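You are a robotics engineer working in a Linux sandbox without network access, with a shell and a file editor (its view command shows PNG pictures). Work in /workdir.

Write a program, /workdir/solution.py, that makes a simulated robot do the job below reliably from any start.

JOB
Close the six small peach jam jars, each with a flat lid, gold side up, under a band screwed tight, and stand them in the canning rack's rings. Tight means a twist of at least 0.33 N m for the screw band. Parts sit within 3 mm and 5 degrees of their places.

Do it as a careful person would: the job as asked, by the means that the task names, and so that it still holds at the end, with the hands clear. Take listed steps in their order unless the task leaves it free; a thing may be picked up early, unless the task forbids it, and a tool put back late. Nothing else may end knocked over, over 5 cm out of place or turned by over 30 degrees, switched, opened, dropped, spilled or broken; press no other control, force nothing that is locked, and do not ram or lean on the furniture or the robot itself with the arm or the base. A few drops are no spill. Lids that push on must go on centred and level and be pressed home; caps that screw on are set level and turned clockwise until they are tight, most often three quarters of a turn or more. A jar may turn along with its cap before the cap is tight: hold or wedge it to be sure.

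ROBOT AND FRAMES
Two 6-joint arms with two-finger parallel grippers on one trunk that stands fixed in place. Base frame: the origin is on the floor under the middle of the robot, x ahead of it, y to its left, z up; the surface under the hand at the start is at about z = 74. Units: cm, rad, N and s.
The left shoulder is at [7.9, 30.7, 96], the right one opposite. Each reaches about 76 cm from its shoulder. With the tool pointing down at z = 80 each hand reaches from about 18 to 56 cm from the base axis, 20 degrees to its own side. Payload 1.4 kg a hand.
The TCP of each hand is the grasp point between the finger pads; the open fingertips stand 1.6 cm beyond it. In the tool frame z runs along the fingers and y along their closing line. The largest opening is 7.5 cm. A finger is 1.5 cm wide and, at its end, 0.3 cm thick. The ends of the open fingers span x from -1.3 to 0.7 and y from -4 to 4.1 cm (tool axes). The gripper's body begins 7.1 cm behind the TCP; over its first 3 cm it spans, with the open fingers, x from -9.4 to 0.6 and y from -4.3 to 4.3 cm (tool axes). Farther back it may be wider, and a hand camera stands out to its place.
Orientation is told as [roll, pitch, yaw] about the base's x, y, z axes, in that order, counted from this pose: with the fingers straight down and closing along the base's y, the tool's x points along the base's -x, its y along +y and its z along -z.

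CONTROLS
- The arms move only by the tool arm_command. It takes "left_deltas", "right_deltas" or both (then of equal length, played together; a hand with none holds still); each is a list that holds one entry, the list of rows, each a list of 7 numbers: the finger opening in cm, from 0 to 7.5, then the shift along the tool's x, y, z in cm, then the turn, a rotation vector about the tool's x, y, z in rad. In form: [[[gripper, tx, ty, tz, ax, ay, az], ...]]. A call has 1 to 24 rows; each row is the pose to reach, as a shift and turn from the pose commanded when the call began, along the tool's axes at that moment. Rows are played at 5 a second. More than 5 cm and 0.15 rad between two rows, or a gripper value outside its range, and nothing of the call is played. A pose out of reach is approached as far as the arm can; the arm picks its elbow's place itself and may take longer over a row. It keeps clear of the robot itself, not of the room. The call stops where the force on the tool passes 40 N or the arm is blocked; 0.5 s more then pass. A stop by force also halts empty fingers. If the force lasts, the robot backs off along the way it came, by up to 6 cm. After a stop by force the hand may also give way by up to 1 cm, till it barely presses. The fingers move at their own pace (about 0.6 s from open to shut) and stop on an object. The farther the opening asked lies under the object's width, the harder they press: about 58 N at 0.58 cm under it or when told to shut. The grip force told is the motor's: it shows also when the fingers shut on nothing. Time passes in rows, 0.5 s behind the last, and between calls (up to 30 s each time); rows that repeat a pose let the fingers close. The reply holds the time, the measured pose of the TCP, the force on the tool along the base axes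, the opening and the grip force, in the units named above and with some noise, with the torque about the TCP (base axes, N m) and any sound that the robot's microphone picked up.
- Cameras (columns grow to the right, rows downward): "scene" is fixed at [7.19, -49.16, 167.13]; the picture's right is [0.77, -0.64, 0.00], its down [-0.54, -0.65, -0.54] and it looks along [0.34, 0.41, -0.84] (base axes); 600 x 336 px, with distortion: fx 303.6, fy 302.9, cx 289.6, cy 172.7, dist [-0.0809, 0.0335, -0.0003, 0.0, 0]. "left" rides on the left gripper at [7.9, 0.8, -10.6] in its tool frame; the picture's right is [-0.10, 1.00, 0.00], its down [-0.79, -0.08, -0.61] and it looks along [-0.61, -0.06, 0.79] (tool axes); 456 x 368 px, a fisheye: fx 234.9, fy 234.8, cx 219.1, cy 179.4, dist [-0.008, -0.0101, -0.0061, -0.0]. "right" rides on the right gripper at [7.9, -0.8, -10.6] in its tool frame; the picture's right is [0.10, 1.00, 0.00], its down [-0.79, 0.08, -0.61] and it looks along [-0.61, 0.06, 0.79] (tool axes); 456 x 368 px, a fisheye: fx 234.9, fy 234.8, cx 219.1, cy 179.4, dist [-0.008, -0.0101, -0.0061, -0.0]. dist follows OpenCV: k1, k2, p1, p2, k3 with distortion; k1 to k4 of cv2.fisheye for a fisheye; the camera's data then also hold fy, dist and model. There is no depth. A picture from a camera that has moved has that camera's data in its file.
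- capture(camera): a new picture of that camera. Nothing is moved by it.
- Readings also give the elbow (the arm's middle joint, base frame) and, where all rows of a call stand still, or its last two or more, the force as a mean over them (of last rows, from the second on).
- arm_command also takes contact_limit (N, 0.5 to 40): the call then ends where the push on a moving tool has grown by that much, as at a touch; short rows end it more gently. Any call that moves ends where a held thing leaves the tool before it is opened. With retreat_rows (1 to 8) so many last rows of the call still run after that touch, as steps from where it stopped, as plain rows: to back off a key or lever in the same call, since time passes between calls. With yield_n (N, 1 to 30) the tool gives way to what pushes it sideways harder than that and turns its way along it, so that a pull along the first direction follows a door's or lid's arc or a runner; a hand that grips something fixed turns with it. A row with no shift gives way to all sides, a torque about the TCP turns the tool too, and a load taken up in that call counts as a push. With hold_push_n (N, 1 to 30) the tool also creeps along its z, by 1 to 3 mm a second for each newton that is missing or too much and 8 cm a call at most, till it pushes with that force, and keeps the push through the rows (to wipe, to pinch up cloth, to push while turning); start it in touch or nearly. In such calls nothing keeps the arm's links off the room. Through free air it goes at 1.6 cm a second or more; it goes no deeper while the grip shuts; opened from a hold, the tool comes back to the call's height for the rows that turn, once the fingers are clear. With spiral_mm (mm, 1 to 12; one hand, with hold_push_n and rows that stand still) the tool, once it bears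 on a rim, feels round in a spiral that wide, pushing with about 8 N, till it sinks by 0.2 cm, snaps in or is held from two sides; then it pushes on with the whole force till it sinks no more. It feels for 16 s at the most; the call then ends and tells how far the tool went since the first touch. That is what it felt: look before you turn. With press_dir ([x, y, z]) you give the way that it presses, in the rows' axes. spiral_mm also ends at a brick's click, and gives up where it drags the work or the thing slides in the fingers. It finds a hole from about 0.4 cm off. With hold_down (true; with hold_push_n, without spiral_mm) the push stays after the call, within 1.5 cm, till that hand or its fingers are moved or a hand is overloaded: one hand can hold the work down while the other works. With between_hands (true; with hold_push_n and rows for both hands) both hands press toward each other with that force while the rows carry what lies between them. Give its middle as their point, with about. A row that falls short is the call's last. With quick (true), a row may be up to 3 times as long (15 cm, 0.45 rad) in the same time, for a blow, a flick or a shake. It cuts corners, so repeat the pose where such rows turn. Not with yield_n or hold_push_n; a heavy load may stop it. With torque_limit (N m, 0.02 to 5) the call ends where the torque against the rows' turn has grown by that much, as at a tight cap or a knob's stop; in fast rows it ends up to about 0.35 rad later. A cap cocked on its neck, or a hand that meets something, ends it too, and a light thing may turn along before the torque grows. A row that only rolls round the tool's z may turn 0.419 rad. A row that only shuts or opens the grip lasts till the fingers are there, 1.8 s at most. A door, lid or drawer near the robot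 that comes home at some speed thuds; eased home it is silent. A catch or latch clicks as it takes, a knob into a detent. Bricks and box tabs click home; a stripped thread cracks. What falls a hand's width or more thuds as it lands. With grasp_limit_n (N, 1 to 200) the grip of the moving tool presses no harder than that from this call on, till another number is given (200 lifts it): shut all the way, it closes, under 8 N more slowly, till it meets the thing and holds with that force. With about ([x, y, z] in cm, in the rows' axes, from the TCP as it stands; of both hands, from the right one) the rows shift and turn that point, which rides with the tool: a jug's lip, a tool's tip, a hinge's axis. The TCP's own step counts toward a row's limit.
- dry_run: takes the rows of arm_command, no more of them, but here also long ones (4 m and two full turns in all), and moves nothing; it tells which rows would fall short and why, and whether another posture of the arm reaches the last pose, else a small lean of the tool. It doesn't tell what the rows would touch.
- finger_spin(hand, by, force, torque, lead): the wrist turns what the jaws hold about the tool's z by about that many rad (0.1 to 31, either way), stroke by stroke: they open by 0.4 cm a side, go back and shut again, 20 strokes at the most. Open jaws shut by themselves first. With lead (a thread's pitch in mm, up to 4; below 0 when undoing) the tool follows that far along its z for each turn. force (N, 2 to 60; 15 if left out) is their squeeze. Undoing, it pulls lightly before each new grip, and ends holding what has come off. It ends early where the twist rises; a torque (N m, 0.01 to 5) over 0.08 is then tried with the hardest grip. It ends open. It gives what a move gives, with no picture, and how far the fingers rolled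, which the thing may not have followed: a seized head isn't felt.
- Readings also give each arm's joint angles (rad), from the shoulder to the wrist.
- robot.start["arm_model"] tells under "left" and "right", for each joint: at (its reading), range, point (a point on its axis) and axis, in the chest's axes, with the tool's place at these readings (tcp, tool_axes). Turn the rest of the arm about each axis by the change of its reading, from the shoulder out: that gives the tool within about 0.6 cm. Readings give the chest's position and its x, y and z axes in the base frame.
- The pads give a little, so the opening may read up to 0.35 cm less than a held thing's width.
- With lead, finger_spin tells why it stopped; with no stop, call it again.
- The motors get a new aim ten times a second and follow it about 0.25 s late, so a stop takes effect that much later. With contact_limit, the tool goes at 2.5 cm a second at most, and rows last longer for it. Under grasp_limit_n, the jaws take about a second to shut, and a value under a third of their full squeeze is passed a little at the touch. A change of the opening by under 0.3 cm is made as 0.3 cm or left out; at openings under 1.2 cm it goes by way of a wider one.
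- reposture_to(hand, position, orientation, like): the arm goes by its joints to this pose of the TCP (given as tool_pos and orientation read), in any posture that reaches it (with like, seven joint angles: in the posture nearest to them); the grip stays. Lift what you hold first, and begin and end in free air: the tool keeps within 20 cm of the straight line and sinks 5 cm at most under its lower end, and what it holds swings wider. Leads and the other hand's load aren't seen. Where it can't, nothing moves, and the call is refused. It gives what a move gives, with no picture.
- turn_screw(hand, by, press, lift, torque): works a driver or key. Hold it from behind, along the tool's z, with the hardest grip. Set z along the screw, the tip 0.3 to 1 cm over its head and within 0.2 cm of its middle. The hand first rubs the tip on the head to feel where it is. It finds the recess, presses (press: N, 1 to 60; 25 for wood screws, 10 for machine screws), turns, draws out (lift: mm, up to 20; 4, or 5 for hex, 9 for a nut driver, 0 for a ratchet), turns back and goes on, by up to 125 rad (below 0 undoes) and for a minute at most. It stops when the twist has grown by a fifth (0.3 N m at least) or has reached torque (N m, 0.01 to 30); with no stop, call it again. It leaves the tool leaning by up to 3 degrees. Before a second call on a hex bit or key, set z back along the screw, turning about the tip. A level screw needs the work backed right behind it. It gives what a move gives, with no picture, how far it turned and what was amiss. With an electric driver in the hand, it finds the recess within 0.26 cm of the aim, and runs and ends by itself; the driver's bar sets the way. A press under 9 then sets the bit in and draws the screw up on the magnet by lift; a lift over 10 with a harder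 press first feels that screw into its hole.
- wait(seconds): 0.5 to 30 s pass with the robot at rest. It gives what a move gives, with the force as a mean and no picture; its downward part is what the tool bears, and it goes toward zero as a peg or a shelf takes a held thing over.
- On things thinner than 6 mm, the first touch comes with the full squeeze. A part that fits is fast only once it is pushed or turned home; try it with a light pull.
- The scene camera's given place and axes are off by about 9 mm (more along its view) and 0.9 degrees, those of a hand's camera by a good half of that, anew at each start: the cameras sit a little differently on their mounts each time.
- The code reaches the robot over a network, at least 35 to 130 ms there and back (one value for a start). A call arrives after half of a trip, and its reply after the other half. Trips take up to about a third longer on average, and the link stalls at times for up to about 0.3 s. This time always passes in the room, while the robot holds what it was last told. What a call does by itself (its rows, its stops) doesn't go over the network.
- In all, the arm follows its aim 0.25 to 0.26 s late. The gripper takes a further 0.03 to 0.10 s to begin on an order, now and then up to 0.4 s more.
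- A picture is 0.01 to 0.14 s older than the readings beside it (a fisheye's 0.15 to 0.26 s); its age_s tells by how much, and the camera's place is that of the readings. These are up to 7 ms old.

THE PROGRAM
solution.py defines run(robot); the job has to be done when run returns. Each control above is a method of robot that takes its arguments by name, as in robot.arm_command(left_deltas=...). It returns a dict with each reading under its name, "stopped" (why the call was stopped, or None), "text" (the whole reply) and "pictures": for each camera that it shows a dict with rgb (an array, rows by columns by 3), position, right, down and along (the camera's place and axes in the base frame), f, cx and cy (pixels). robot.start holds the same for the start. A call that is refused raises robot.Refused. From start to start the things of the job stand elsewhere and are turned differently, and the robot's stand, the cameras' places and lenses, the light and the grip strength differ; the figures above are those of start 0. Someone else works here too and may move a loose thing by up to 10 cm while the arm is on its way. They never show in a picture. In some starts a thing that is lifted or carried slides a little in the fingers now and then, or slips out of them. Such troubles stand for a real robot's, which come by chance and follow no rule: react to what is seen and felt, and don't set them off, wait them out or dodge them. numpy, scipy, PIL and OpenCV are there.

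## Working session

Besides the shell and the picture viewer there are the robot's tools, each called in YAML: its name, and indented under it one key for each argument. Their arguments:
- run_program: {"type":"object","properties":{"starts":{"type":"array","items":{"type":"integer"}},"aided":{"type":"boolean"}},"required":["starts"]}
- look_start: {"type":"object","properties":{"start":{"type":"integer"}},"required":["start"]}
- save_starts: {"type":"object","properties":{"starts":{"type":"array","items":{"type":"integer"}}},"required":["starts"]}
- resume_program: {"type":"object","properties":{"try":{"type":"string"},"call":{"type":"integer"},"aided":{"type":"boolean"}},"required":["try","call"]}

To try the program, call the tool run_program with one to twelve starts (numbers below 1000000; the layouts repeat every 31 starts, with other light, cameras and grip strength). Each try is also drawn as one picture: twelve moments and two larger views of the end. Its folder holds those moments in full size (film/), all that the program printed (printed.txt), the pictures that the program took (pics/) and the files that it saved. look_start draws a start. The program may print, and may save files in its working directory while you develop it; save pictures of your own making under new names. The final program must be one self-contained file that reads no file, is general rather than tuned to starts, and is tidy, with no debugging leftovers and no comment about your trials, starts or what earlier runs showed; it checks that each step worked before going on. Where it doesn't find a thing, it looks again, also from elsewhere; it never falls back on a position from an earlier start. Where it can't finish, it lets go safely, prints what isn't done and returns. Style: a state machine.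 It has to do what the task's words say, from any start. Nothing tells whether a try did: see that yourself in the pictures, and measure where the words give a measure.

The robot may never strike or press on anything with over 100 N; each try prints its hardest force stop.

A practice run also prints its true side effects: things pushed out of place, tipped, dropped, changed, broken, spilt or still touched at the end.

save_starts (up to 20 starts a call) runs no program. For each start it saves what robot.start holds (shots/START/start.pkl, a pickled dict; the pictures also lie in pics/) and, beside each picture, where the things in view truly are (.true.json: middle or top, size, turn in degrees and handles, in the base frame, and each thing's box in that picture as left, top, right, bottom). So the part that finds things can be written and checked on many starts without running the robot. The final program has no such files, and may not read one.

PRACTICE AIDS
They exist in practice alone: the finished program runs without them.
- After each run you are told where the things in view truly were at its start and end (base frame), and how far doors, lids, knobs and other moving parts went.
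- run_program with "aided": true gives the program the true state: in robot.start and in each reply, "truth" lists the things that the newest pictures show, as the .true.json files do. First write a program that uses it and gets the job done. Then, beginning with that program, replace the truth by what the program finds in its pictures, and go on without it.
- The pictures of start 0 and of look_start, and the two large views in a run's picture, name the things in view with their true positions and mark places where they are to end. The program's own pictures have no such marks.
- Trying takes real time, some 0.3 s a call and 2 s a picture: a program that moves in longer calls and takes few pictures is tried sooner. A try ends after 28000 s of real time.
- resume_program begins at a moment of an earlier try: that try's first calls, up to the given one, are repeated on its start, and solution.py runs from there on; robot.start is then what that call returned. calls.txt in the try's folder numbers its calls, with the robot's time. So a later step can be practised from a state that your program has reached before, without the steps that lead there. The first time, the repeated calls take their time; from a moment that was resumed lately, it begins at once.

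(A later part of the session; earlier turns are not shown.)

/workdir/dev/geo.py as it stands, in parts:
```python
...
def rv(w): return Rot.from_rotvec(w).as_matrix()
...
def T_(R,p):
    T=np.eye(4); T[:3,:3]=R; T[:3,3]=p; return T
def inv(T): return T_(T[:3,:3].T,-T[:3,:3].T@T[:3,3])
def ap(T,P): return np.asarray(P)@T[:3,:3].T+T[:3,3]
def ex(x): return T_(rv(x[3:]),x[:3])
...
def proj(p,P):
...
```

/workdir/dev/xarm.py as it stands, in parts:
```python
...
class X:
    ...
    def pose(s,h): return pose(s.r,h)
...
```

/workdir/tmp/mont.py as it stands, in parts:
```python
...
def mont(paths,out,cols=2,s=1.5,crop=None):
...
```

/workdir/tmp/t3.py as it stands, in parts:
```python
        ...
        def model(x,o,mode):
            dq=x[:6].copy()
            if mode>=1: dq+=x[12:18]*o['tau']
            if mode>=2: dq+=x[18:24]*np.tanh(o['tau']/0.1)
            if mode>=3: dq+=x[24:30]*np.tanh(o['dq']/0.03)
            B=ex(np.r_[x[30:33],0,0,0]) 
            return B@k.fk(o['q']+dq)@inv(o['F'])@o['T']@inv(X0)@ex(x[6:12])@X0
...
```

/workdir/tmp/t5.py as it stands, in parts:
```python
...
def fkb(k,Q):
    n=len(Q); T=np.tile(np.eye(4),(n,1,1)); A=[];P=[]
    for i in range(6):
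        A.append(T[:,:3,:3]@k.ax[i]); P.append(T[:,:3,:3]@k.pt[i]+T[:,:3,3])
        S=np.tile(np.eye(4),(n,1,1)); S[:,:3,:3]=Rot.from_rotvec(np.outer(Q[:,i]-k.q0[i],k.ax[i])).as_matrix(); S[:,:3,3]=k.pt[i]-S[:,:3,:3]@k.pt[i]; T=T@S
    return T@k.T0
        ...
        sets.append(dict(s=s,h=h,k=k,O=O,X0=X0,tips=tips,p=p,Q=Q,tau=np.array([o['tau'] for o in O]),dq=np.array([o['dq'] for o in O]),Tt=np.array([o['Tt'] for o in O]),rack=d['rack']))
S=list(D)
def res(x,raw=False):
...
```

```bash
cd /workdir; python3 - <<'E'
s=open('tmp/t5.py').read()
a=s.index("S=list(D)")
s=s[:a]+'''
import copy
S=list(D); NP=30
def arm(c,y,g):
    k=copy.copy(c['k']); ax=k.ax.copy(); pt=k.pt.copy(); T0=k.T0.copy()
    for j,(a,b) in enumerate([(1,2),(2,3),(3,4)]):
        d=k.pt[b]-k.pt[a]; d=d/np.linalg.norm(d)*y[17+j]; pt[b:]+=d; T0[:3,3]+=d
    k.pt=pt;k.T0=T0
    F=fkb(k,c['Q']+y[:6]+(g[:6]+y[20:26])*c['tau']+g[6:12]*np.tanh(c['dq']/0.03)+g[16:22]*np.tanh(c['tau']/0.1))
    B=T_(np.eye(3),k.pt[0])@ex(np.r_[y[12:17],0])@T_(np.eye(3),-k.pt[0])
    return B@F
def res(x,raw=False):
    g=x[:22]; R=[];RAW=[]
    for i,c in enumerate(sets):
        y=x[34+NP*i:34+NP*i+NP]; rk=x[22+3*S.index(c['s']):][:3]
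        key=np.r_[y,g].tobytes()
        if c.get('key')!=key: c['F']=arm(c,y,g); c['key']=key
        F=c['F']
        X=T_(rv(y[9:12])@c['X0'][:3,:3],c['X0'][:3,3]+y[6:9])
        W=c['rack']@ex(np.r_[rk[:2],g[12],0,0,rk[2]])@inv(c['rack'])
        E=np.linalg.inv(F)@W@c['Tt']@inv(X)
        if raw=='snap':
            d=((F@X)[:,:3,3]-c['Tt'][:,:3,3])@c['rack'][:3,:3]; n=np.round(d[:,:2]/2)*2
            c['Tt'][:,:3,3]+=np.c_[n,np.zeros(len(n))]@c['rack'][:3,:3].T
        r=np.c_[E[:,:3,3]*10,np.degrees(Rot.from_matrix(E[:,:3,:3]).as_rotvec())]
        t=proj(c['p'],ap(inv(X),[[g[13],-g[14],g[15]],[g[13],g[14],g[15]]]))-c['tips']
        RAW.append((r,t,y))
        R+=[(r/np.r_[[.5]*3,[.1]*3]).ravel(),t.ravel()/0.2,y[:6]/np.radians([.5,.3,.5,2,2,2]),y[6:9]/0.4,y[9:12]/0.006,rk/[.03,.03,.004],y[12:15]/PB,y[15:17]/PR,y[17:20]/PL,y[20:26]/PC,y[26:]]
    R+=[g[:12]/0.02,g[16:22]/0.003,[(g[14]-3.85)/0.02,g[12]/0.3]]
    return RAW if raw else np.concatenate(R)
x=np.zeros(34+8*NP); x[13:16]=[0.6,3.85,1.4]
PB,PR,PL,PC=.3,.005,.001,1e-5
for it in range(3):
    x=least_squares(res,x,loss='cauchy',f_scale=2,max_nfev=15,x_scale='jac').x; res(x,'snap')
for PB,PR,PL,PC in [(.3,1e-5,.001,1e-5),(.3,.005,.001,1e-5),(1e-3,1e-5,.2,1e-5),(.3,.005,.2,np.array([1,.001,.001,.01,.02,.02]))]:
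    r=least_squares(res,x,max_nfev=15,x_scale='jac'); x=r.x
    print(PB,PR,PL,'cost',r.cost,'comp',np.degrees(x[:6]),'dir',np.degrees(x[6:12]),'bl',np.degrees(x[16:22]),'z',x[12],'tip',x[13:16]); print(x[22:34],np.vstack([r for r,t,y in res(x,True)]).std(0))
for c,(r,t,y) in zip(sets,res(x,True)): print(c['s'],c['h'][0],r.std(0),np.degrees(y[:6]),y[6:9],np.degrees(y[9:12]),y[12:15],np.degrees(y[15:17]),y[17:20],np.degrees(y[21:26]))
'''
open('tmp/t6.py','w').write(s)
E
time python3 tmp/t6.py
```

```text
0.3 1e-05 0.001 cost 1330.3690651989095 comp [ 0.    0.03  0.07  0.16 -1.32  0.47] dir [-0.1  -0.02 -0.01 -0.03 -0.04 -0.05] bl [-0.   -0.16 -0.18  0.39  0.17  0.1 ] z 0.3702796406916038 tip [0.68 3.83 1.02]
[-0.    0.   -0.    0.    0.   -0.   -0.01  0.    0.    0.    0.   -0.  ] [0.65 0.66 0.71 0.12 0.16 0.15]
0.3 0.005 0.001 cost 577.4805472693397 comp [ 0.    0.03  0.02  0.3  -0.03  0.5 ] dir [-0.09 -0.02 -0.02 -0.03 -0.03 -0.03] bl [-0.    0.19 -0.1   0.31  0.13  0.11] z 0.4288071884652434 tip [0.63 3.86 1.12]
[-0.    0.   -0.    0.    0.   -0.   -0.01 -0.    0.    0.    0.   -0.  ] [0.47 0.5  0.39 0.06 0.1  0.08]
0.001 1e-05 0.2 cost 2422.8513352292616 comp [ 0.    0.04  0.11  0.16 -1.18  0.51] dir [-0.11 -0.01 -0.   -0.03 -0.04 -0.05] bl [ 0.   -0.2  -0.26  0.33  0.14  0.11] z 0.33456053996001955 tip [0.68 3.83 1.03]
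[-0.02  0.08 -0.    0.1   0.21 -0.01 -0.37  0.18  0.02  0.11  0.1  -0.01] [0.92 1.24 0.87 0.12 0.17 0.16]
0.3 0.005 0.2 cost 551.8736374830039 comp [ 0.    0.04  0.03  0.29 -0.25  0.44] dir [-0.09 -0.01 -0.02 -0.03 -0.03 -0.03] bl [-0.    0.16 -0.1   0.32  0.15  0.1 ] z 0.42026134055371167 tip [0.62 3.86 1.13]
[-0.    0.   -0.    0.    0.   -0.   -0.01 -0.    0.    0.    0.   -0.  ] [0.45 0.49 0.38 0.06 0.09 0.08]
0 l [0.5  0.4  0.36 0.06 0.06 0.07] [-0.14  0.38 -0.45  0.1   0.51  3.72] [-0.88 -0.47  0.5 ] [0.28 0.07 0.11] [-0.09 -0.1  -0.07] [-0.03 -0.75] [-0.07 -0.01 -0.06] [-0.01 -0.01  0.01 -0.11 -0.63]
0 r [0.34 0.44 0.38 0.05 0.08 0.06] [ 0.46 -0.22 -0.38 -0.31  0.75  0.72] [ 0.32  0.27 -0.39] [-0.26 -0.16 -0.1 ] [-0.16 -0.24 -0.12] [-0.07 -0.66] [0.   0.09 0.01] [ 0.01 -0.   -0.09  0.08  0.89]
7 l [0.46 0.56 0.34 0.08 0.1  0.07] [ 0.42  0.34 -0.17 -2.09  1.38  0.84] [-0.55  0.34  0.07] [-0.05  0.03  0.5 ] [-0.69  0.03  0.02] [ 0.   -0.88] [-0.05  0.03 -0.17] [-0.   -0.02 -0.13 -0.59 -0.19]
7 r [0.44 0.55 0.35 0.07 0.12 0.07] [ 0.45 -0.11  0.2  -0.25  2.05  0.66] [-0.79  0.19  1.18] [-0.61 -0.11 -0.61] [ 0.14  0.25 -0.01] [ 0.06 -1.09] [-0.   -0.01  0.09] [0.02 0.02 0.19 0.   0.41]
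10 l [0.39 0.45 0.43 0.08 0.1  0.12] [-0.08 -0.16  0.12  3.72 -0.72 -4.22] [-0.13 -0.06 -0.3 ] [-0.14 -0.37  0.34] [ 1.8  -0.18 -0.38] [ 0.37 -0.78] [-0.03  0.04  0.01] [-0.   -0.02  0.04  0.36 -0.93]
10 r [0.44 0.41 0.4  0.05 0.09 0.07] [ 0.1   0.25  0.02  0.04  1.14 -0.31] [0.58 0.09 0.3 ] [-0.34 -0.51  0.01] [ 0.    0.25 -0.02] [-0.02 -0.99] [ 0.   -0.04  0.1 ] [-0.01  0.01 -0.05  0.1   0.46]
16 l [0.59 0.46 0.36 0.07 0.1  0.08] [ 0.67 -0.04 -0.17 -2.14  1.16 -0.09] [-0.08 -0.32  0.27] [-0.15 -0.3  -0.36] [-0.66  0.08  0.14] [-0.02 -0.64] [-0.1   0.04 -0.04] [-0.    0.    0.04  0.07  0.05]
16 r [0.37 0.58 0.38 0.05 0.08 0.08] [-0.47  0.06 -0.05  0.88 -0.51  2.77] [-0.21 -0.18  0.64] [-0.31 -0.42 -0.17] [0.42 0.   0.02] [-0.12 -0.58] [ 0.04  0.03 -0.04] [-0.    0.02  0.05 -0.15  0.36]
real	0m33.393s
user	0m39.294s
sys	0m0.337s
```

```bash
cd /workdir; cat > tmp/t7.py <<'E'
for f in ('geo','holes'): exec(open(f'dev/{f}.py').read())
import pickle
np.set_printoptions(linewidth=200,suppress=True,precision=4)
D=pickle.load(open('tmp/cal2.pkl','rb'))
for s,d in D.items():
  for h in ('left','right'):
    A=[]
    for o in d['obs']:
        if o['h']!=h or len(o['N'])<70: continue
        def f(x):
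            P=ap(d['rack'],np.c_[(o['N']-[6.5,4])*[2,2*(1+x[6])],np.zeros(len(o['N']))]); p=dict(o['p']); 
            return (proj(p,ap(inv(o['Tt']@ex(x[:6])),P))-o['uv']).ravel()
        r=least_squares(f,np.zeros(7),loss='soft_l1',f_scale=0.2); A.append([r.x[6],np.median(np.abs(r.fun))])
    print(s,h,np.mean(A,0),np.std(A,0))
E
python3 tmp/t7.py
```

```text
0 left [-0.0014  0.0511] [0.0025 0.0064]
0 right [0.0019 0.0564] [0.0033 0.0101]
7 left [-0.0006  0.051 ] [0.0025 0.008 ]
7 right [0.001  0.0506] [0.0021 0.007 ]
10 left [0.0016 0.0493] [0.0019 0.0075]
10 right [-0.0021  0.0518] [0.0025 0.0097]
16 left [-0.0016  0.048 ] [0.0018 0.0077]
16 right [0.0013 0.0537] [0.002  0.0077]
```

```bash
cd /workdir
mkdir -p src; cat > src/a_geometry.py <<'E'
import cv2
import numpy as np
from scipy.optimize import least_squares
from scipy.spatial import cKDTree
from scipy.spatial.transform import Rotation

# ---------------------------------------------------------------- geometry (cm, rad)

HANDS = ("left", "right")
TOOL_DOWN = np.diag([-1.0, 1.0, -1.0])


def rot(vector):
    return cv2.Rodrigues(np.asarray(vector, float))[0]


def rotvec(R):
    return Rotation.from_matrix(R).as_rotvec()


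def frame(R, p):
    T = np.eye(4)
    T[:3, :3], T[:3, 3] = R, p
    return T


def inverse(T):
    return frame(T[:3, :3].T, -T[:3, :3].T @ T[:3, 3])


def apply(T, points):
    return np.asarray(points, float) @ T[:3, :3].T + T[:3, 3]


def shifted(T, shift):
    return frame(T[:3, :3], T[:3, 3] + shift)


def raised(T, height):
    return shifted(T, [0.0, 0.0, height])


def turned(T, angle, centre):
    """T turned about the vertical through centre."""
    R = rot([0, 0, angle])
    return frame(R @ T[:3, :3], centre + R @ (T[:3, 3] - centre))


def tool_axes(heading, lean=0.0, spin=0.0):
    """The tool pointing down, leant forward towards heading and spun clockwise about its own axis."""
    return rot([0, 0, heading]) @ rot([0, -lean, 0]) @ TOOL_DOWN @ rot([0, 0, spin])


def between(A, B, share):
    turn = rotvec(B[:3, :3] @ A[:3, :3].T)
    return frame(rot(turn * share) @ A[:3, :3], A[:3, 3] + (B[:3, 3] - A[:3, 3]) * share)


def gap(a, b):
    """The distance of two places seen from above."""
    return float(np.hypot(a[0] - b[0], a[1] - b[1]))


def circle(radius, z, count=72):
    a = np.arange(count) * 2 * np.pi / count
    return np.c_[radius * np.cos(a), radius * np.sin(a), np.full(count, z)]


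# ---------------------------------------------------------------- kinematics

JOINTS = [0, 1, 3, 4, 5, 6]
SAG = np.radians([0.0, 0.035, 0.03, 0.3, 0.0, 0.0])     # give of the links, per N m
WEIGHTS = (12.0, 10.0, 4.0, 4.0, 7.0)                   # N, from the upper arm to the hand


class Chain:
    """One arm's kinematics, both as the motors read it and as it truly stands."""

    def __init__(self, model, chest):
        self.zero = np.array(model["at"])[JOINTS]
        self.limits = np.array(model["range"])[JOINTS]
        self.points = apply(chest, np.array(model["point"])[JOINTS])
        axes = np.array(model["axis"])[JOINTS] @ chest[:3, :3].T
        self.axes = axes / np.linalg.norm(axes, axis=1)[:, None]
        U, _, V = np.linalg.svd(np.array(model["tool_axes"]).T)
        self.tool = chest @ frame(U @ V, model["tcp"])
        self.cross = np.array([np.cross(np.eye(3), a) for a in self.axes])
        self.offsets = np.zeros(6)
        self.base = np.eye(4)

    def links(self, q):
        """The tool's pose, and each joint's axis and place."""
        R, p = np.eye(3), np.zeros(3)
        axes, points = np.empty((6, 3)), np.empty((6, 3))
        for i, (K, angle) in enumerate(zip(self.cross, q - self.zero)):
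            axes[i], points[i] = R @ self.axes[i], R @ self.points[i] + p
            R = R @ (np.eye(3) + np.sin(angle) * K + (1 - np.cos(angle)) * K @ K)
            p = points[i] - R @ self.points[i]
        return frame(R, p) @ self.tool, axes, points

    def read_pose(self, q):
        return self.links(q)[0]

    def sag(self, q):
        T, axes, P = self.links(q)
        masses = np.array([(P[1] + P[2]) / 2, (P[2] + P[3]) / 2, P[3], P[4], apply(T, [-4, 0, -10])])
        torque = np.zeros(6)
        for j in range(1, 4):
            lever = np.array(WEIGHTS[j - 1:]) @ (masses[j - 1:] - P[j]) / 100
            torque[j] = axes[j, 1] * lever[0] - axes[j, 0] * lever[1]
        return SAG * torque

    def true_pose(self, q):
        return self.base @ self.read_pose(q + self.offsets + self.sag(q))

    def read_joints(self, goal, q, steps=30):
        """The joint readings that give this read pose, or None."""
        q = np.array(q, float)
        scale = np.array([1, 1, 1, 15, 15, 15.0])
        for _ in range(steps):
            T, axes, points = self.links(q)
            error = scale * np.r_[goal[:3, 3] - T[:3, 3], cv2.Rodrigues(goal[:3, :3] @ T[:3, :3].T)[0].ravel()]
            if np.abs(error).max() < 0.003:
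                return q
            J = scale[:, None] * np.vstack([np.cross(axes, T[:3, 3] - points).T, axes.T])
            step = np.linalg.solve(J.T @ J + 0.02 * np.eye(6), J.T @ error)
            q = np.clip(q + step * min(1.0, 0.5 / np.abs(step).max()), self.limits[:, 0] - 0.2, self.limits[:, 1] + 0.2)
        return None

    def true_joints(self, goal, q, margin=0.04):
        """The joint readings that truly put the tool at this pose, within the joints' ranges, or None."""
        q = self.read_joints(inverse(self.base) @ goal, q + self.offsets)
        if q is None:
            return None
        q = q - self.offsets
        q = q - self.sag(q)
        inside = np.all(q > self.limits[:, 0] + margin) and np.all(q < self.limits[:, 1] - margin)
        return q if inside and q[2] > 0.2 else None

    def heading_to(self, place):
        return float(np.arctan2(place[1] - self.points[0, 1], place[0] - self.points[0, 0]))

    def distance_to(self, place):
        return gap(place, self.points[0])

    def first_guess(self, goal):
        """Joint angles near those of this pose, with the elbow up."""
        up = np.sign(self.axes[0, 2])
        heading = self.heading_to(goal[:3, 3])
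        local = rot([0, 0, -heading]) @ goal[:3, :3]
        lean = np.arctan2(local[0, 2], -local[2, 2])
        spin = rotvec(tool_axes(0, lean).T @ local)[2]
        return np.array([up * heading, 0.45, 1.65, 1.05 - lean, 1.57, up * spin])


E
cat > src/b_vision.py <<'E'
# ---------------------------------------------------------------- the things' shapes

TABLE = 74.0
PLATE = TABLE + 0.72                # the rack's floor
HOLE_PITCH, HOLE_COUNT = 2.0, np.array([14, 9])


class Shape:
    """A round thing as circles (radius, height over its foot): those of its outline and of its bore."""

    def __init__(self, outline, bore=()):
        self.outline = [circle(*c) for c in outline]
        self.bore = [circle(*c) for c in bore]


# ---------------------------------------------------------------- pictures

class Picture:
    """A hand camera's picture, with the camera's true pose in the base frame."""

    def __init__(self, shot, pose=None, hidden=None):
        self.rgb = shot["rgb"]
        self.focal = np.array([shot["f"], shot["fy"]])
        self.centre = np.array([shot["cx"], shot["cy"]])
        self.dist = np.array(shot["dist"])
        U, _, V = np.linalg.svd(np.array([shot["right"], shot["down"], shot["along"]], float).T)
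        self.read_pose = frame(U @ V, shot["position"])
        self.pose = self.read_pose if pose is None else pose
        rows, columns = np.indices(self.rgb.shape[:2])
        self.clear = np.hypot(columns - self.centre[0], rows - self.centre[1]) < 232
        if hidden is not None:
            self.clear &= ~hidden
        self.balance()

    def balance(self):
        """Colours relative to the table's: blue, colour strength and redness."""
        image = cv2.GaussianBlur(self.rgb.astype(np.float32), (0, 0), 0.5) + 4
        pixels = image[self.clear][::7]
        pixels = pixels[pixels.sum(1) > np.percentile(pixels.sum(1), 45)]
        tint = pixels[:, 2] / pixels[:, 0]
        white = np.median(pixels[tint >= np.percentile(tint, 45)], axis=0)
        red, green, self.blue = np.moveaxis(image / white, 2, 0)
        self.bright = (red + green + self.blue) / 3
        self.colour = (red - self.blue) / (red + self.blue + 0.05)
        self.redness = (red - green) / (np.maximum(red - self.blue, 0) + 0.08)

    def bend(self, angle):
        return np.polyval([*self.dist[::-1], 1.0], angle * angle)

    def image_of(self, local):
        radius = np.hypot(local[..., 0], local[..., 1]) + 1e-9
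        angle = np.minimum(np.arctan2(radius, local[..., 2]), 1.4)
        return local[..., :2] * (angle * self.bend(angle) / radius)[..., None] * self.focal + self.centre

    def project(self, points):
        return self.image_of(apply(inverse(self.pose), points))

    def on_plane(self, pixels, z):
        """Where the pixels' rays meet the level z; NaN for rays that look too flat."""
        flat = (np.asarray(pixels, float) - self.centre) / self.focal
        radius = np.linalg.norm(flat, axis=-1, keepdims=True) + 1e-9
        angle = radius
        for _ in range(8):
            angle = radius / self.bend(angle)
        rays = np.concatenate([flat / radius * np.sin(angle), np.cos(angle)], axis=-1) @ self.pose[:3, :3].T
        drop = np.where(rays[..., 2:] < -0.25, rays[..., 2:], np.nan)
        return self.pose[:3, 3] + rays * (z - self.pose[2, 3]) / drop

    def sample(self, image, pixels, border=0.0):
        grid = np.asarray(pixels, np.float32)
        grid = grid.reshape(len(grid), -1, 2)
        values = cv2.remap(image.astype(np.float32), grid, None, cv2.INTER_LINEAR, borderValue=border)
        return values.reshape(np.shape(pixels)[:-1])

    def sees(self, pixels):
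        return self.sample(self.clear, pixels) > 0.99


def contour(picture, shape, pose):
    """The points of a thing that make its contour, with the directions that lead off it in the picture."""
    points, normals = [], []
    for circles, side in ((shape.outline, 1), (shape.bore, -1)):
        if not circles:
            continue
        drawn = [picture.project(apply(pose, c)) for c in circles]
        hull = cv2.convexHull(np.vstack(drawn).astype(np.float32))
        for own, pixels in zip(circles, drawn):
            along = np.roll(pixels, -1, axis=0) - np.roll(pixels, 1, axis=0)
            normal = along[:, ::-1] * [1, -1] / (np.linalg.norm(along, axis=1)[:, None] + 1e-9)
            normal *= side * np.sign(np.sum(normal * (pixels - pixels.mean(0))))
            if side > 0:
                keep = [cv2.pointPolygonTest(hull, tuple(p), True) < 0.05 for p in pixels.tolist()]
            else:
                others = [d.astype(np.float32) for d in drawn if d is not pixels]
                keep = [all(cv2.pointPolygonTest(d, tuple(p), False) > 0 for d in others) for p in pixels.tolist()]
            points.append(own[keep])
            normals.append(normal[keep])
    return np.vstack(points), np.vstack(normals)


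def find_edges(picture, pixels, normals, reach):
    """Along each normal, how far off the thing's colour ends, and whether that edge is distinct."""
    steps = np.arange(-reach - 2, reach + 2.01, 0.5)
    lines = pixels[:, None] + steps[:, None] * normals[:, None]
    blue, colour = picture.sample(picture.blue, lines), picture.sample(picture.colour, lines)
    seen = picture.sees(lines)
    rise = (blue[:, 5:-3] - blue[:, 3:-5]) + 0.5 * (blue[:, 6:-2] - blue[:, 2:-6])
    contrast = rise / (blue[:, 4:-4] + 0.25)
    usable = seen[:, :-8] & seen[:, 8:] & (colour[:, :-8] > 0.25) & (colour[:, :-8] > colour[:, 8:] + 0.04)
    offsets = steps[4:-4]
    score = np.where(usable, rise, 0) * np.exp(-0.5 * (offsets / (1.2 * reach)) ** 2)
    best = np.clip(np.argmax(score, axis=1), 1, len(offsets) - 2)
    index = np.arange(len(pixels))
    before, peak, after = (rise[index, best + k] for k in (-1, 0, 1))
    fine = np.clip(0.5 * (after - before) / np.maximum(2 * peak - before - after, 1e-6), -1, 1)
    distinct = usable[index, best] & (contrast[index, best] > 0.1) & (peak >= before) & (peak >= after)
    return offsets[best] + 0.5 * fine, distinct, seen[:, len(steps) // 2]


class Fit:
    """A thing's pose from its contour, with the shares of the contour that are in view and that agree."""

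    def __init__(self, pose, seen, support, spread):
        self.pose, self.seen, self.support, self.spread = pose, seen, support, spread
        self.place = pose[:3, 3]
        self.tilt = float(np.arccos(np.clip(pose[2, 2], -1, 1)))


def fit_shape(picture, shape, start, reach=6.0, height=0.1, tilt=1e-4):
    """Fit a shape's contour to the picture; height and tilt tell how far these may be from the start's."""
    prior = 1 / np.array([5.0, 5.0, height, tilt, tilt])
    state = np.zeros(5)

    def placed(x):
        return frame(rot([x[3], x[4], 0]) @ start[:3, :3], start[:3, 3] + x[:3])

    for span in (reach, max(reach / 2, 2.5), 2.5, 2.0):
        points, normals = contour(picture, shape, placed(state))
        pixels = picture.project(apply(placed(state), points))
        offsets, distinct, seen = find_edges(picture, pixels, normals, span)
        if distinct.sum() < 10:
            return Fit(placed(state), seen.mean(), 0.0, 9.0)
        J = np.stack([np.sum((picture.project(apply(placed(state + d), points)) - pixels) * normals, axis=1) / 1e-3
                      for d in 1e-3 * np.eye(5)], axis=1)
        step = np.zeros(5)
        for width in (span, span / 2, span / 4, 0.5, 0.5):
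            weight = distinct / (1 + ((offsets - J @ step) / max(width, 0.5)) ** 2) ** 2
            normal = J.T @ (J * weight[:, None]) + np.diag(prior ** 2)
            step = np.linalg.solve(normal, J.T @ (weight * offsets) - prior ** 2 * state)
        state += step
    agree = distinct & (np.abs(offsets - J @ step) < 0.8)
    spread = float(np.sqrt(np.linalg.eigvalsh(np.linalg.inv(normal)[:2, :2]).max()))
    return Fit(placed(state), seen.mean(), agree.sum() / max(seen.sum(), 1), spread)


def find_holes(picture):
    """The rack's holes in view: their pixels, their whole-numbered places in the grid, and the grid's turn."""
    grey = cv2.GaussianBlur(picture.bright, (0, 0), 0.35)
    ground = cv2.morphologyEx(grey, cv2.MORPH_CLOSE, cv2.getStructuringElement(cv2.MORPH_ELLIPSE, (15, 15)))
    depth = (ground - grey) / (ground + 0.03)
    spots = []
    count, labels, boxes, _ = cv2.connectedComponentsWithStats(((depth > 0.27) & (ground > 0.35) & picture.clear).astype(np.uint8))
    for i in range(1, count):
        x, y, w, h, area = boxes[i]
        if 3 <= area <= 170 and area >= 0.5 * w * h and max(w, h) <= min(17, 3 * min(w, h)) and min(x, y) >= 2:
            window = np.s_[y - 2:y + h + 2, x - 2:x + w + 2]
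            own = cv2.dilate((labels[window] == i).astype(np.uint8), np.ones((3, 3), np.uint8))
            m = cv2.moments(np.clip(depth[window] - 0.14, 0, 0.3) * own)
            spots.append((x - 2 + m["m10"] / m["m00"], y - 2 + m["m01"] / m["m00"]))
    pixels = np.array(spots).reshape(-1, 2)
    places = picture.on_plane(pixels, PLATE)[:, :2]
    pixels, places = pixels[np.isfinite(places[:, 0])], places[np.isfinite(places[:, 0])]
    if len(places) < 20:
        return None
    distances, nearest = cKDTree(places).query(places, 5)
    arms = places[nearest[:, 1:]] - places[:, None]
    phase = np.exp(4j * np.arctan2(arms[..., 1], arms[..., 0])).mean(axis=1)
    squareness = np.abs(phase) - np.abs(distances[:, 1:] / HOLE_PITCH - 1).max(axis=1)
    best = None
    for seed in np.argsort(-squareness)[:6]:
        if squareness[seed] < 0.55:
            break
        turn = np.angle(phase[seed]) / 4
        grid = (places - places[seed]) @ rot([0, 0, turn])[:2, :2] / distances[seed, 1:].mean()
        taken = np.zeros(len(places), bool)
        for radius in (1.5, 2.3, 3.2, 4.5, 6.5, 9, 17, 17):
            whole = np.round(grid)
            taken = (np.abs(grid - whole).max(axis=1) < (0.25 if radius < 3 else 0.14)) & (np.hypot(*whole.T) < radius)
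            if taken.sum() < 4:
                break
            H = cv2.findHomography(places[taken], whole[taken])[0] if taken.sum() >= 12 else None
            if H is None:
                flat = np.c_[places, np.ones(len(places))]
                grid = flat @ np.linalg.lstsq(flat[taken], whole[taken], rcond=None)[0]
            else:
                grid = cv2.perspectiveTransform(places[None], H)[0]
        neighbours = cKDTree(whole[taken]).query_ball_point(whole, 1.5, return_length=True)
        taken &= neighbours >= 3
        if taken.sum() >= 20 and (best is None or taken.sum() > len(best[0])):
            best = pixels[taken], whole[taken].astype(int), turn
    return best


def find_fingertips(grey, guesses):
    """The pixels of the dark fingertips near the guessed ones."""
    tips = []
    for u, v in np.round(guesses).astype(int):
        window = cv2.resize(grey[v - 32:v + 40, u - 36:u + 36], None, fx=4, fy=4, interpolation=cv2.INTER_CUBIC)
        level = (np.percentile(window[-60:], 8) + np.percentile(window, 70)) / 2
        _, labels, boxes, _ = cv2.connectedComponentsWithStats((window < level).astype(np.uint8))
        rows, columns = np.nonzero(labels == 1 + np.argmax(boxes[1:, 4]))
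        end = rows < rows.min() + 16
        tips.append([u - 36.375 + columns[end].mean() / 4, v - 32.375 + rows[end].mean() / 4])
    return np.array(tips)


E
cat > tmp/t8.py <<'E'
for f in ('a_geometry','b_vision'): exec(open(f'src/{f}.py').read())
import pickle,sys
sys.path.insert(0,'tmp'); from mont import mont
np.set_printoptions(linewidth=200,suppress=True,precision=2)
L=[pickle.load(open(f'shots/{s}/start.pkl','rb'))['pictures'][h] for s,h in ((1,'left'),(17,'left'),(16,'right'),(6,'right'))]
ims=[]
for l in L:
    p=Picture(l); g=lambda a:cv2.applyColorMap(np.clip(a*255,0,255).astype(np.uint8),cv2.COLORMAP_TURBO)
    ims+=[l['rgb'][...,::-1].copy(),g(p.colour),g(p.redness*(p.colour>0.25)),g(p.blue/1.2)]
mont(ims,'tmp/a.png',4,1.0,crop=(0,0,456,300))
E
python3 tmp/t8.py
```

```text
(no output)
```

View /workdir/tmp/a.png

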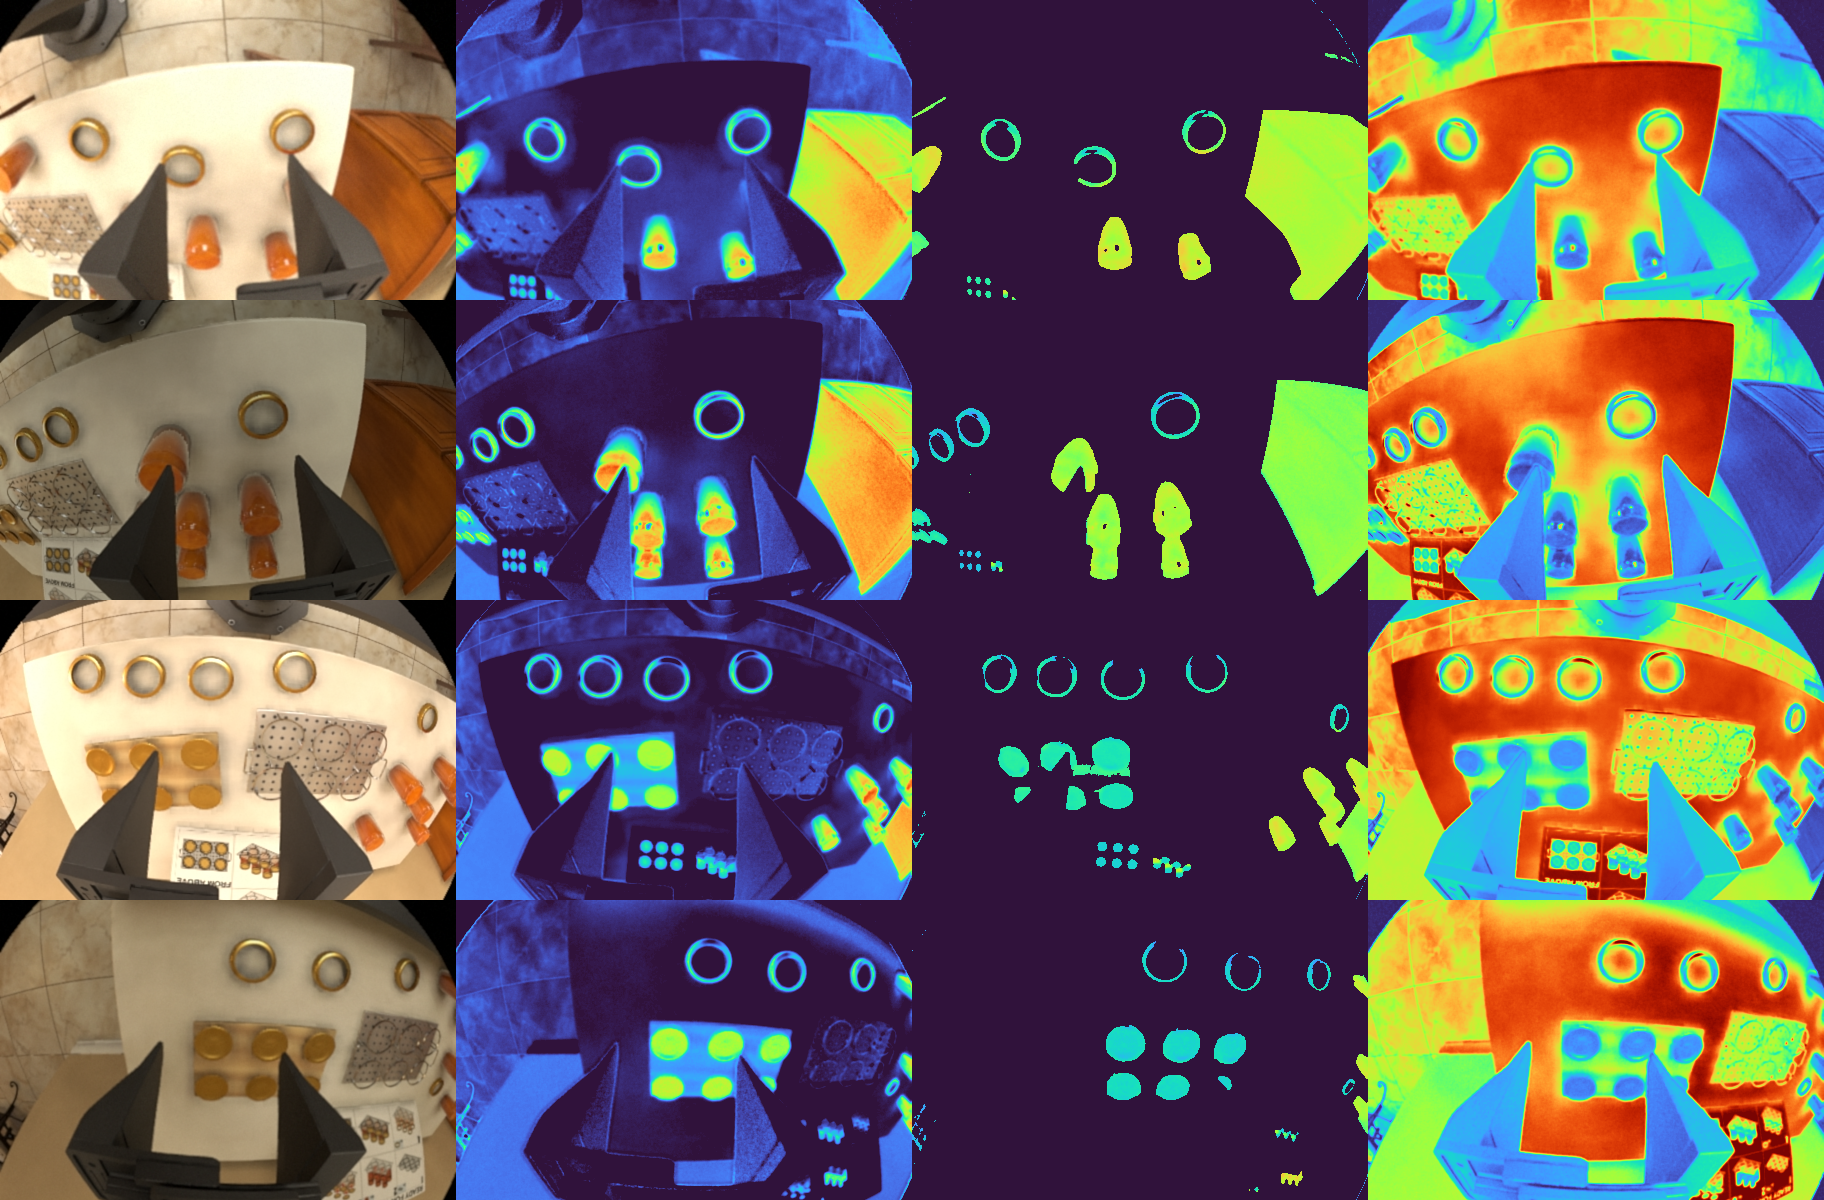

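```bash
cd /workdir; sed -i 's/(colour\[:, :-8\] > 0.25) & (colour\[:, :-8\] > colour\[:, 8:\] + 0.04)/(colour[:, :-8] > 0.08) \& (colour[:, :-8] > colour[:, 8:] + 0.02)/' src/b_vision.py
cat > src/c_arm.py <<'E'
# ---------------------------------------------------------------- one arm

OPEN = 7.5
FINGERTIPS = np.array([[0.63, -3.86, 1.12], [0.63, 3.86, 1.12]])    # their corners seen by the camera


class Setback(Exception):
    """A step did not work; the state machine looks again and decides anew."""


class Arm:
    """An arm with its camera. Poses are true ones, as far as the calibration knows them."""

    def __init__(self, link, name):
        self.link, self.name = link, name
        start = link.reply
        chest = frame(np.array(start["chest axes"]).T, start["chest position"])
        self.chain = Chain(start["arm_model"][name], chest)
        self.read_mount = inverse(self.read_pose) @ Picture(start["pictures"][name]).read_pose
        self.mount = self.read_mount
        self.hidden = None
        self.opening = OPEN
        self.rack_views = []
        self.greys = []

    def reading(self, what):
        return self.link.reply[f"{self.name}_{what}"]

    @property
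    def read_pose(self):
        R = Rotation.from_euler("xyz", self.reading("orientation")).as_matrix()
        return frame(R @ TOOL_DOWN, self.reading("tool_pos"))

    @property
    def joints(self):
        read = np.array(self.reading("joint angles"))[JOINTS]
        fine = self.chain.read_joints(self.read_pose, read)
        return read if fine is None else fine

    @property
    def pose(self):
        return self.chain.true_pose(self.joints)

    @property
    def width(self):
        return self.reading("finger_gap")

    def look(self):
        picture = Picture(self.link.call("capture", camera=self.name)["pictures"][self.name], hidden=self.hidden)
        picture.joints = self.joints
        picture.tool = self.chain.true_pose(picture.joints)
        picture.pose = picture.tool @ self.mount
        return picture

    def reaches(self, *poses, margin=0.06):
        return all(self.chain.true_joints(T, self.chain.first_guess(T), margin) is not None for T in poses)

    def swing(self, A, B, share):
        """A pose on the way from A to B that goes round the shoulder."""
        shoulder = self.chain.points[0]
        a, b = self.chain.heading_to(A[:3, 3]), self.chain.heading_to(B[:3, 3])
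        return turned(between(A, turned(B, a - b, shoulder), share), (b - a) * share, shoulder)

    def leg(self, A, B, speed, straight=False):
        """Rows from A to B that start and end gently, at up to speed cm a row."""
        way = (lambda s: between(A, B, s)) if straight else (lambda s: self.swing(A, B, s))
        marks = [way(s) for s in np.linspace(0, 1, 5)]
        length = sum(np.linalg.norm(Q[:3, 3] - P[:3, 3]) for P, Q in zip(marks, marks[1:]))
        turn = sum(np.linalg.norm(rotvec(Q[:3, :3] @ P[:3, :3].T)) for P, Q in zip(marks, marks[1:]))
        cruise = int(np.ceil(max(length / speed, turn / 0.125, 1e-3)))
        paces = np.array([0.3, 0.7] + [1.0] * (cruise - 2) + [0.7, 0.3] if cruise > 1 else [0.6, 0.4])
        return [way(s) for s in np.cumsum(paces) / paces.sum()]

    def play(self, poses, opening=None, **options):
        """Follow the poses row by row; returns why the arm stopped early, or None."""
        if opening is not None:
            self.opening = opening
        q, aims = self.joints, []
        for T in poses:
            q = self.chain.true_joints(T, q, margin=0.0)
            if q is None:
                raise Setback(f"a pose is out of the {self.name} arm's reach")
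            aims.append(self.chain.read_pose(q))
        origin = self.read_pose
        for first in range(0, len(aims), 24):
            steps = [inverse(origin) @ T for T in aims[first:first + 24]]
            stopped = self.rows([[*D[:3, 3], *rotvec(D[:3, :3])] for D in steps], **options)
            if stopped:
                return stopped
            origin = aims[first + len(steps) - 1]
        return None

    def rows(self, rows, **options):
        rows = [[float(v) for v in (self.opening, *row)] for row in rows]
        return self.link.call("arm_command", **{f"{self.name}_deltas": [rows]}, **options)["stopped"]

    def move(self, *goals, speed=3.5, straight=False, **options):
        poses, start = [], self.pose
        for goal in goals:
            poses += self.leg(start, goal, speed, straight)
            start = goal
        return self.play(poses + [start], **options)

    def settle(self, goal, within, tries=4):
        """Creep to the goal until the tool is this near it along each of its axes; tells whether it is."""
        for attempt in range(tries + 1):
            here = self.pose
            error = inverse(here) @ goal
            if np.all(np.abs(error[:3, 3]) < within) and np.linalg.norm(rotvec(error[:3, :3])) < 0.015:
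                return True
            if attempt < tries:
                self.play(self.leg(here, goal, 1.0, straight=True))
        return False

    def grip(self, opening, force=200):
        self.opening = opening
        self.rows([[0.0] * 6] * 2, grasp_limit_n=force)

    # ---- calibration on the rack's grid of holes

    def note_rack(self, picture):
        """Keep what a picture tells of the camera's pose over the rack's grid."""
        self.greys.append(picture.bright)
        found = find_holes(picture)
        if found is None:
            return None
        pixels, cells, turn = found
        holes = np.c_[cells * HOLE_PITCH, np.zeros(len(cells))]
        R = rot([0, 0, turn])
        guess = inverse(frame(R, np.mean(picture.on_plane(pixels, PLATE) - holes @ R.T, axis=0))) @ picture.pose

        def moved(x):
            return guess @ frame(rot(x[3:]), x[:3])

        fit = least_squares(lambda x: (picture.image_of(apply(inverse(moved(x)), holes)) - pixels).ravel(),
                            np.zeros(6), loss="soft_l1", f_scale=0.3)
        if np.median(np.abs(fit.fun)) > 0.25:
            return None
        camera = moved(fit.x)
        self.rack_views.append((picture.joints, camera, holes))
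        return apply(picture.pose @ inverse(camera), holes)

    def calibrate(self, picture):
        """Fit the joints' offsets, the base and the camera's mount; returns the rack's pose, or None."""
        grey = np.median(self.greys, axis=0)
        tips = find_fingertips(grey, picture.image_of(apply(inverse(self.read_mount), FINGERTIPS)))
        chain, views = self.chain, self.rack_views
        prior = np.r_[np.radians([0.3, 0.4, 2.5, 2.0, 2.5]), [0.5] * 3, [0.007] * 3, 0.25, 0.005, 0.015, 9, 9, 1]
        first = chain.true_pose(views[0][0]) @ self.mount @ inverse(views[0][1])
        first = frame(rot([0, 0, rotvec(first[:3, :3])[2]]), [*first[:2, 3], PLATE])

        def adopt(x):
            chain.offsets = np.r_[0.0, x[:5]]
            self.mount = frame(rot(x[8:11]) @ self.read_mount[:3, :3], self.read_mount[:3, 3] + x[5:8])
            R = rot([x[12], x[13], 0])
            chain.base = frame(R, chain.points[0] - R @ chain.points[0] + [0, 0, x[11]])
            return frame(rot([0, 0, x[16]]) @ first[:3, :3], first[:3, 3] + [x[14], x[15], 0])

        def align(grid):
            """For each view, the whole steps and quarter turns that lay its holes on the common grid."""
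            shifts = []
            for q, camera, holes in views:
                seen = inverse(grid) @ chain.true_pose(q) @ self.mount @ inverse(camera)
                R = rot([0, 0, np.round(rotvec(seen[:3, :3])[2] / (np.pi / 2)) * np.pi / 2])
                middle = holes.mean(axis=0)
                steps = np.round((apply(seen, middle) - R @ middle) / HOLE_PITCH) * [1, 1, 0]
                shifts.append(frame(R, steps * HOLE_PITCH))
            return shifts

        def errors(x, shifts, trust):
            grid, found = adopt(x), []
            for (q, camera, holes), shift in zip(views, shifts):
                E = inverse(chain.true_pose(q)) @ grid @ shift @ camera @ inverse(self.mount)
                found.append(np.r_[trust * E[:3, 3] / 0.06, cv2.Rodrigues(E[:3, :3])[0].ravel() / 0.002])
            fingers = (picture.image_of(apply(inverse(self.mount), FINGERTIPS)) - tips).ravel() / 0.25
            return np.concatenate([*found, fingers, x / prior])

        x = np.zeros(len(prior))
        for trust in (0.0, 0.3, 1.0):
            shifts = align(adopt(x))
            fit = least_squares(errors, x, args=(shifts, trust), loss="soft_l1", f_scale=2, x_scale=prior, max_nfev=12)
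            x = fit.x
        self.misfit = float(np.sqrt(np.mean(fit.fun[:-len(prior)] ** 2)))
        self.hidden = gripper_mask(grey, tips)
        grid = adopt(x)
        rack = rack_in_grid(np.vstack([apply(shift, view[2]) for view, shift in zip(views, shifts)]))
        return None if rack is None or self.misfit > 2.5 else grid @ rack


def gripper_mask(grey, tips):
    """The pixels that the open hand hides, from the median of its pictures."""
    u, v = np.round(tips.mean(axis=0)).astype(int)
    level = (np.median(grey[v + 130:v + 170, u - 40:u + 40]) + np.median(grey[v - 60:v + 40, u - 30:u + 30])) / 2
    dark = grey < level
    dark[:int(tips[:, 1].min()) - 4] = False
    dark[v + 135:] = True
    _, labels = cv2.connectedComponents(dark.astype(np.uint8))
    return cv2.dilate((labels == labels[-1, u]).astype(np.uint8), np.ones((5, 5), np.uint8)) > 0


def rack_in_grid(holes):
    """The rack's pose in a grid of which these holes were seen, or None if they leave it open."""
    cells = np.round(holes[:, :2] / HOLE_PITCH).astype(int)
    options = []
    for size, turn in ((HOLE_COUNT, 0.0), (HOLE_COUNT[::-1], np.pi / 2)):
        middle = np.median(cells, axis=0).astype(int) - size // 2
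        for step in np.ndindex(13, 13):
            low = middle + np.array(step) - 6
            inside = np.all((cells >= low) & (cells < low + size), axis=1).sum()
            options.append((inside, *(low + (size - 1) / 2) * HOLE_PITCH, turn))
    (count, x, y, turn), (second, *_) = sorted(options, reverse=True)[:2]
    return frame(rot([0, 0, turn]), [x, y, 0]) if count >= second + 3 and count > 0.9 * len(cells) else None


class Link:
    """The robot, with its newest readings."""

    def __init__(self, robot):
        self.robot, self.reply = robot, dict(robot.start)

    def call(self, control, **arguments):
        try:
            reply = getattr(self.robot, control)(**arguments)
        except self.robot.Refused as refusal:
            raise Setback(f"{control} was refused: {refusal}") from None
        self.reply.update(reply)
        return reply


E
cat > dev/offline.py <<'E'
import pickle,sys,glob,json,time
for f in sorted(glob.glob('/workdir/src/[a-y]_*.py')): exec(compile(open(f).read(),f,'exec'))
sys.path.insert(0,'/workdir/tmp'); from mont import mont
np.set_printoptions(linewidth=200,suppress=True,precision=2)
class FakeRobot:
    Refused=KeyError
    def __init__(s,start): s.start=start
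    def capture(s,camera): return {'pictures':{camera:s.next}}
def old_log(s,n=99):
    log=pickle.load(open(f'/workdir/runs/004_start{s}/log.pkl','rb')); link=Link(FakeRobot(log[0][1])); arms={h:Arm(link,h) for h in HANDS}; out={}; racks={}
    for h,a in arms.items():
        E=[e for e in log if e[0]=='pic' and e[1]==h and e[2]=='rack']
        def look(e): link.reply.update(e[4]); link.robot.next=e[3]; return a.look()
        for e in E[:n]: p=look(e); a.note_rack(p)
        racks[h]=a.calibrate(p); out[h]=[look(e) for e in E]
    return log[0][1]['truth'],arms,out,racks
def draw(p,shape,pose,im,s):
    pts,_=contour(p,shape,pose)
    for u in p.project(apply(pose,pts)): cv2.circle(im,tuple(np.round((u+.5)*s-.5).astype(int).tolist()),1,(255,0,0),-1)
E
cat > tmp/t9.py <<'E'
exec(open('dev/offline.py').read())
ALL={}
for s in (0,7,10,16):
    for n in (8,99):
        t=time.time(); truth,arms,pics,racks=old_log(s,n)
        for h,a in arms.items():
            r=racks[h]; print(s,n,h,len(a.rack_views),'misfit %.2f'%a.misfit,np.degrees(a.chain.offsets),a.mount[:3,3]-a.read_mount[:3,3],np.degrees(rotvec(a.chain.base[:3,:3]))[:2],None if r is None else (r[:3,3],np.degrees(rotvec(r[:3,:3]))[2].round(1)),truth[0]['centre'],round(time.time()-t,1))
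    ALL[s]=(truth,pics,racks,{h:a.hidden for h,a in arms.items()})
pickle.dump(ALL,open('tmp/all.pkl','wb'))
E
python3 tmp/t9.py
```

```text
0 8 left 8 misfit 0.65 [ 0.    0.04 -0.13  0.35  0.55  3.77] [-0.88 -0.48  0.51] [ 0.12 -0.67] (array([51.25,  3.74, 74.72]), np.float64(91.7)) [51.3, 3.7, 75.6] 2.5
0 8 right 8 misfit 0.73 [ 0.   -0.04 -0.39 -0.19  0.75  0.8 ] [ 0.34  0.27 -0.38] [-0.14 -0.57] (array([51.62,  3.55, 74.72]), np.float64(91.4)) [51.3, 3.7, 75.6] 2.5
0 99 left 26 misfit 0.77 [ 0.    0.26 -0.4   0.5   0.54  3.78] [-0.88 -0.47  0.52] [ 0.07 -0.72] (array([51.31,  3.7 , 74.72]), np.float64(91.7)) [51.3, 3.7, 75.6] 6.7
0 99 right 26 misfit 0.85 [ 0.   -0.03 -0.54  0.01  0.65  0.77] [ 0.35  0.28 -0.39] [-0.14 -0.66] (array([51.62,  3.52, 74.72]), np.float64(91.4)) [51.3, 3.7, 75.6] 6.7
7 8 left 8 misfit 0.80 [ 0.    0.07 -0.2  -1.72  1.2   0.72] [-0.56  0.25  0.04] [ 0.12 -0.76] (array([39.31,  5.22, 74.72]), np.float64(90.4)) [38.5, 5.0, 75.6] 2.7
7 8 right 8 misfit 0.73 [0.   0.09 0.26 0.09 2.19 0.43] [-0.8   0.23  1.12] [ 0.   -0.94] (array([38.61,  4.34, 74.72]), np.float64(89.3)) [38.5, 5.0, 75.6] 2.7
7 99 left 26 misfit 0.97 [ 0.    0.25 -0.21 -1.79  1.36  0.63] [-0.56  0.3   0.06] [ 0.03 -0.85] (array([39.39,  5.26, 74.72]), np.float64(90.4)) [38.5, 5.0, 75.6] 7.4
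7 99 right 26 misfit 0.92 [0.   0.16 0.18 0.05 1.95 0.56] [-0.8   0.21  1.17] [-0.07 -1.  ] (array([38.58,  4.47, 74.72]), np.float64(89.5)) [38.5, 5.0, 75.6] 7.4
10 8 left 8 misfit 0.76 [ 0.   -0.21  0.24  3.83 -0.96 -4.55] [-0.13 -0.1  -0.32] [ 0.47 -0.7 ] (array([41.42,  9.08, 74.72]), np.float64(-1.1)) [43.4, 9.0, 75.6] 2.8
10 8 right 8 misfit 0.83 [ 0.    0.22 -0.04  0.39  1.28 -0.01] [0.53 0.09 0.3 ] [ 0.02 -0.87] (array([43.45,  8.56, 74.72]), np.float64(-1.1)) [43.4, 9.0, 75.6] 2.8
10 99 left 26 misfit 0.83 [ 0.   -0.11  0.06  3.98 -0.78 -4.37] [-0.14 -0.05 -0.3 ] [ 0.46 -0.75] (array([41.49,  9.15, 74.72]), np.float64(-1.0)) [43.4, 9.0, 75.6] 7.6
10 99 right 26 misfit 0.88 [ 0.    0.38  0.02  0.31  1.   -0.31] [0.55 0.11 0.33] [-0.01 -1.09] (array([43.37,  8.65, 74.72]), np.float64(-0.9)) [43.4, 9.0, 75.6] 7.6
16 8 left 8 misfit 0.84 [ 0.    0.12 -0.34 -1.77  0.88 -0.19] [-0.05 -0.34  0.25] [ 0.1  -0.71] (array([44.76,  5.02, 74.72]), np.float64(90.5)) [43.9, 4.8, 75.6] 2.6
16 8 right 8 misfit 0.87 [ 0.    0.19 -0.1   1.28 -0.54  2.99] [-0.21 -0.18  0.68] [-0.12 -0.64] (array([43.18,  5.1 , 74.72]), np.float64(90.3)) [43.9, 4.8, 75.6] 2.6
16 99 left 26 misfit 0.89 [ 0.    0.05 -0.38 -1.65  1.01 -0.04] [-0.06 -0.31  0.29] [ 0.15 -0.66] (array([44.8 ,  5.11, 74.72]), np.float64(90.6)) [43.9, 4.8, 75.6] 7.0
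16 99 right 26 misfit 0.86 [ 0.    0.09  0.15  1.2  -0.5   2.86] [-0.21 -0.18  0.67] [-0.07 -0.62] (array([43.14,  5.03, 74.72]), np.float64(90.4)) [43.9, 4.8, 75.6] 7.0
```

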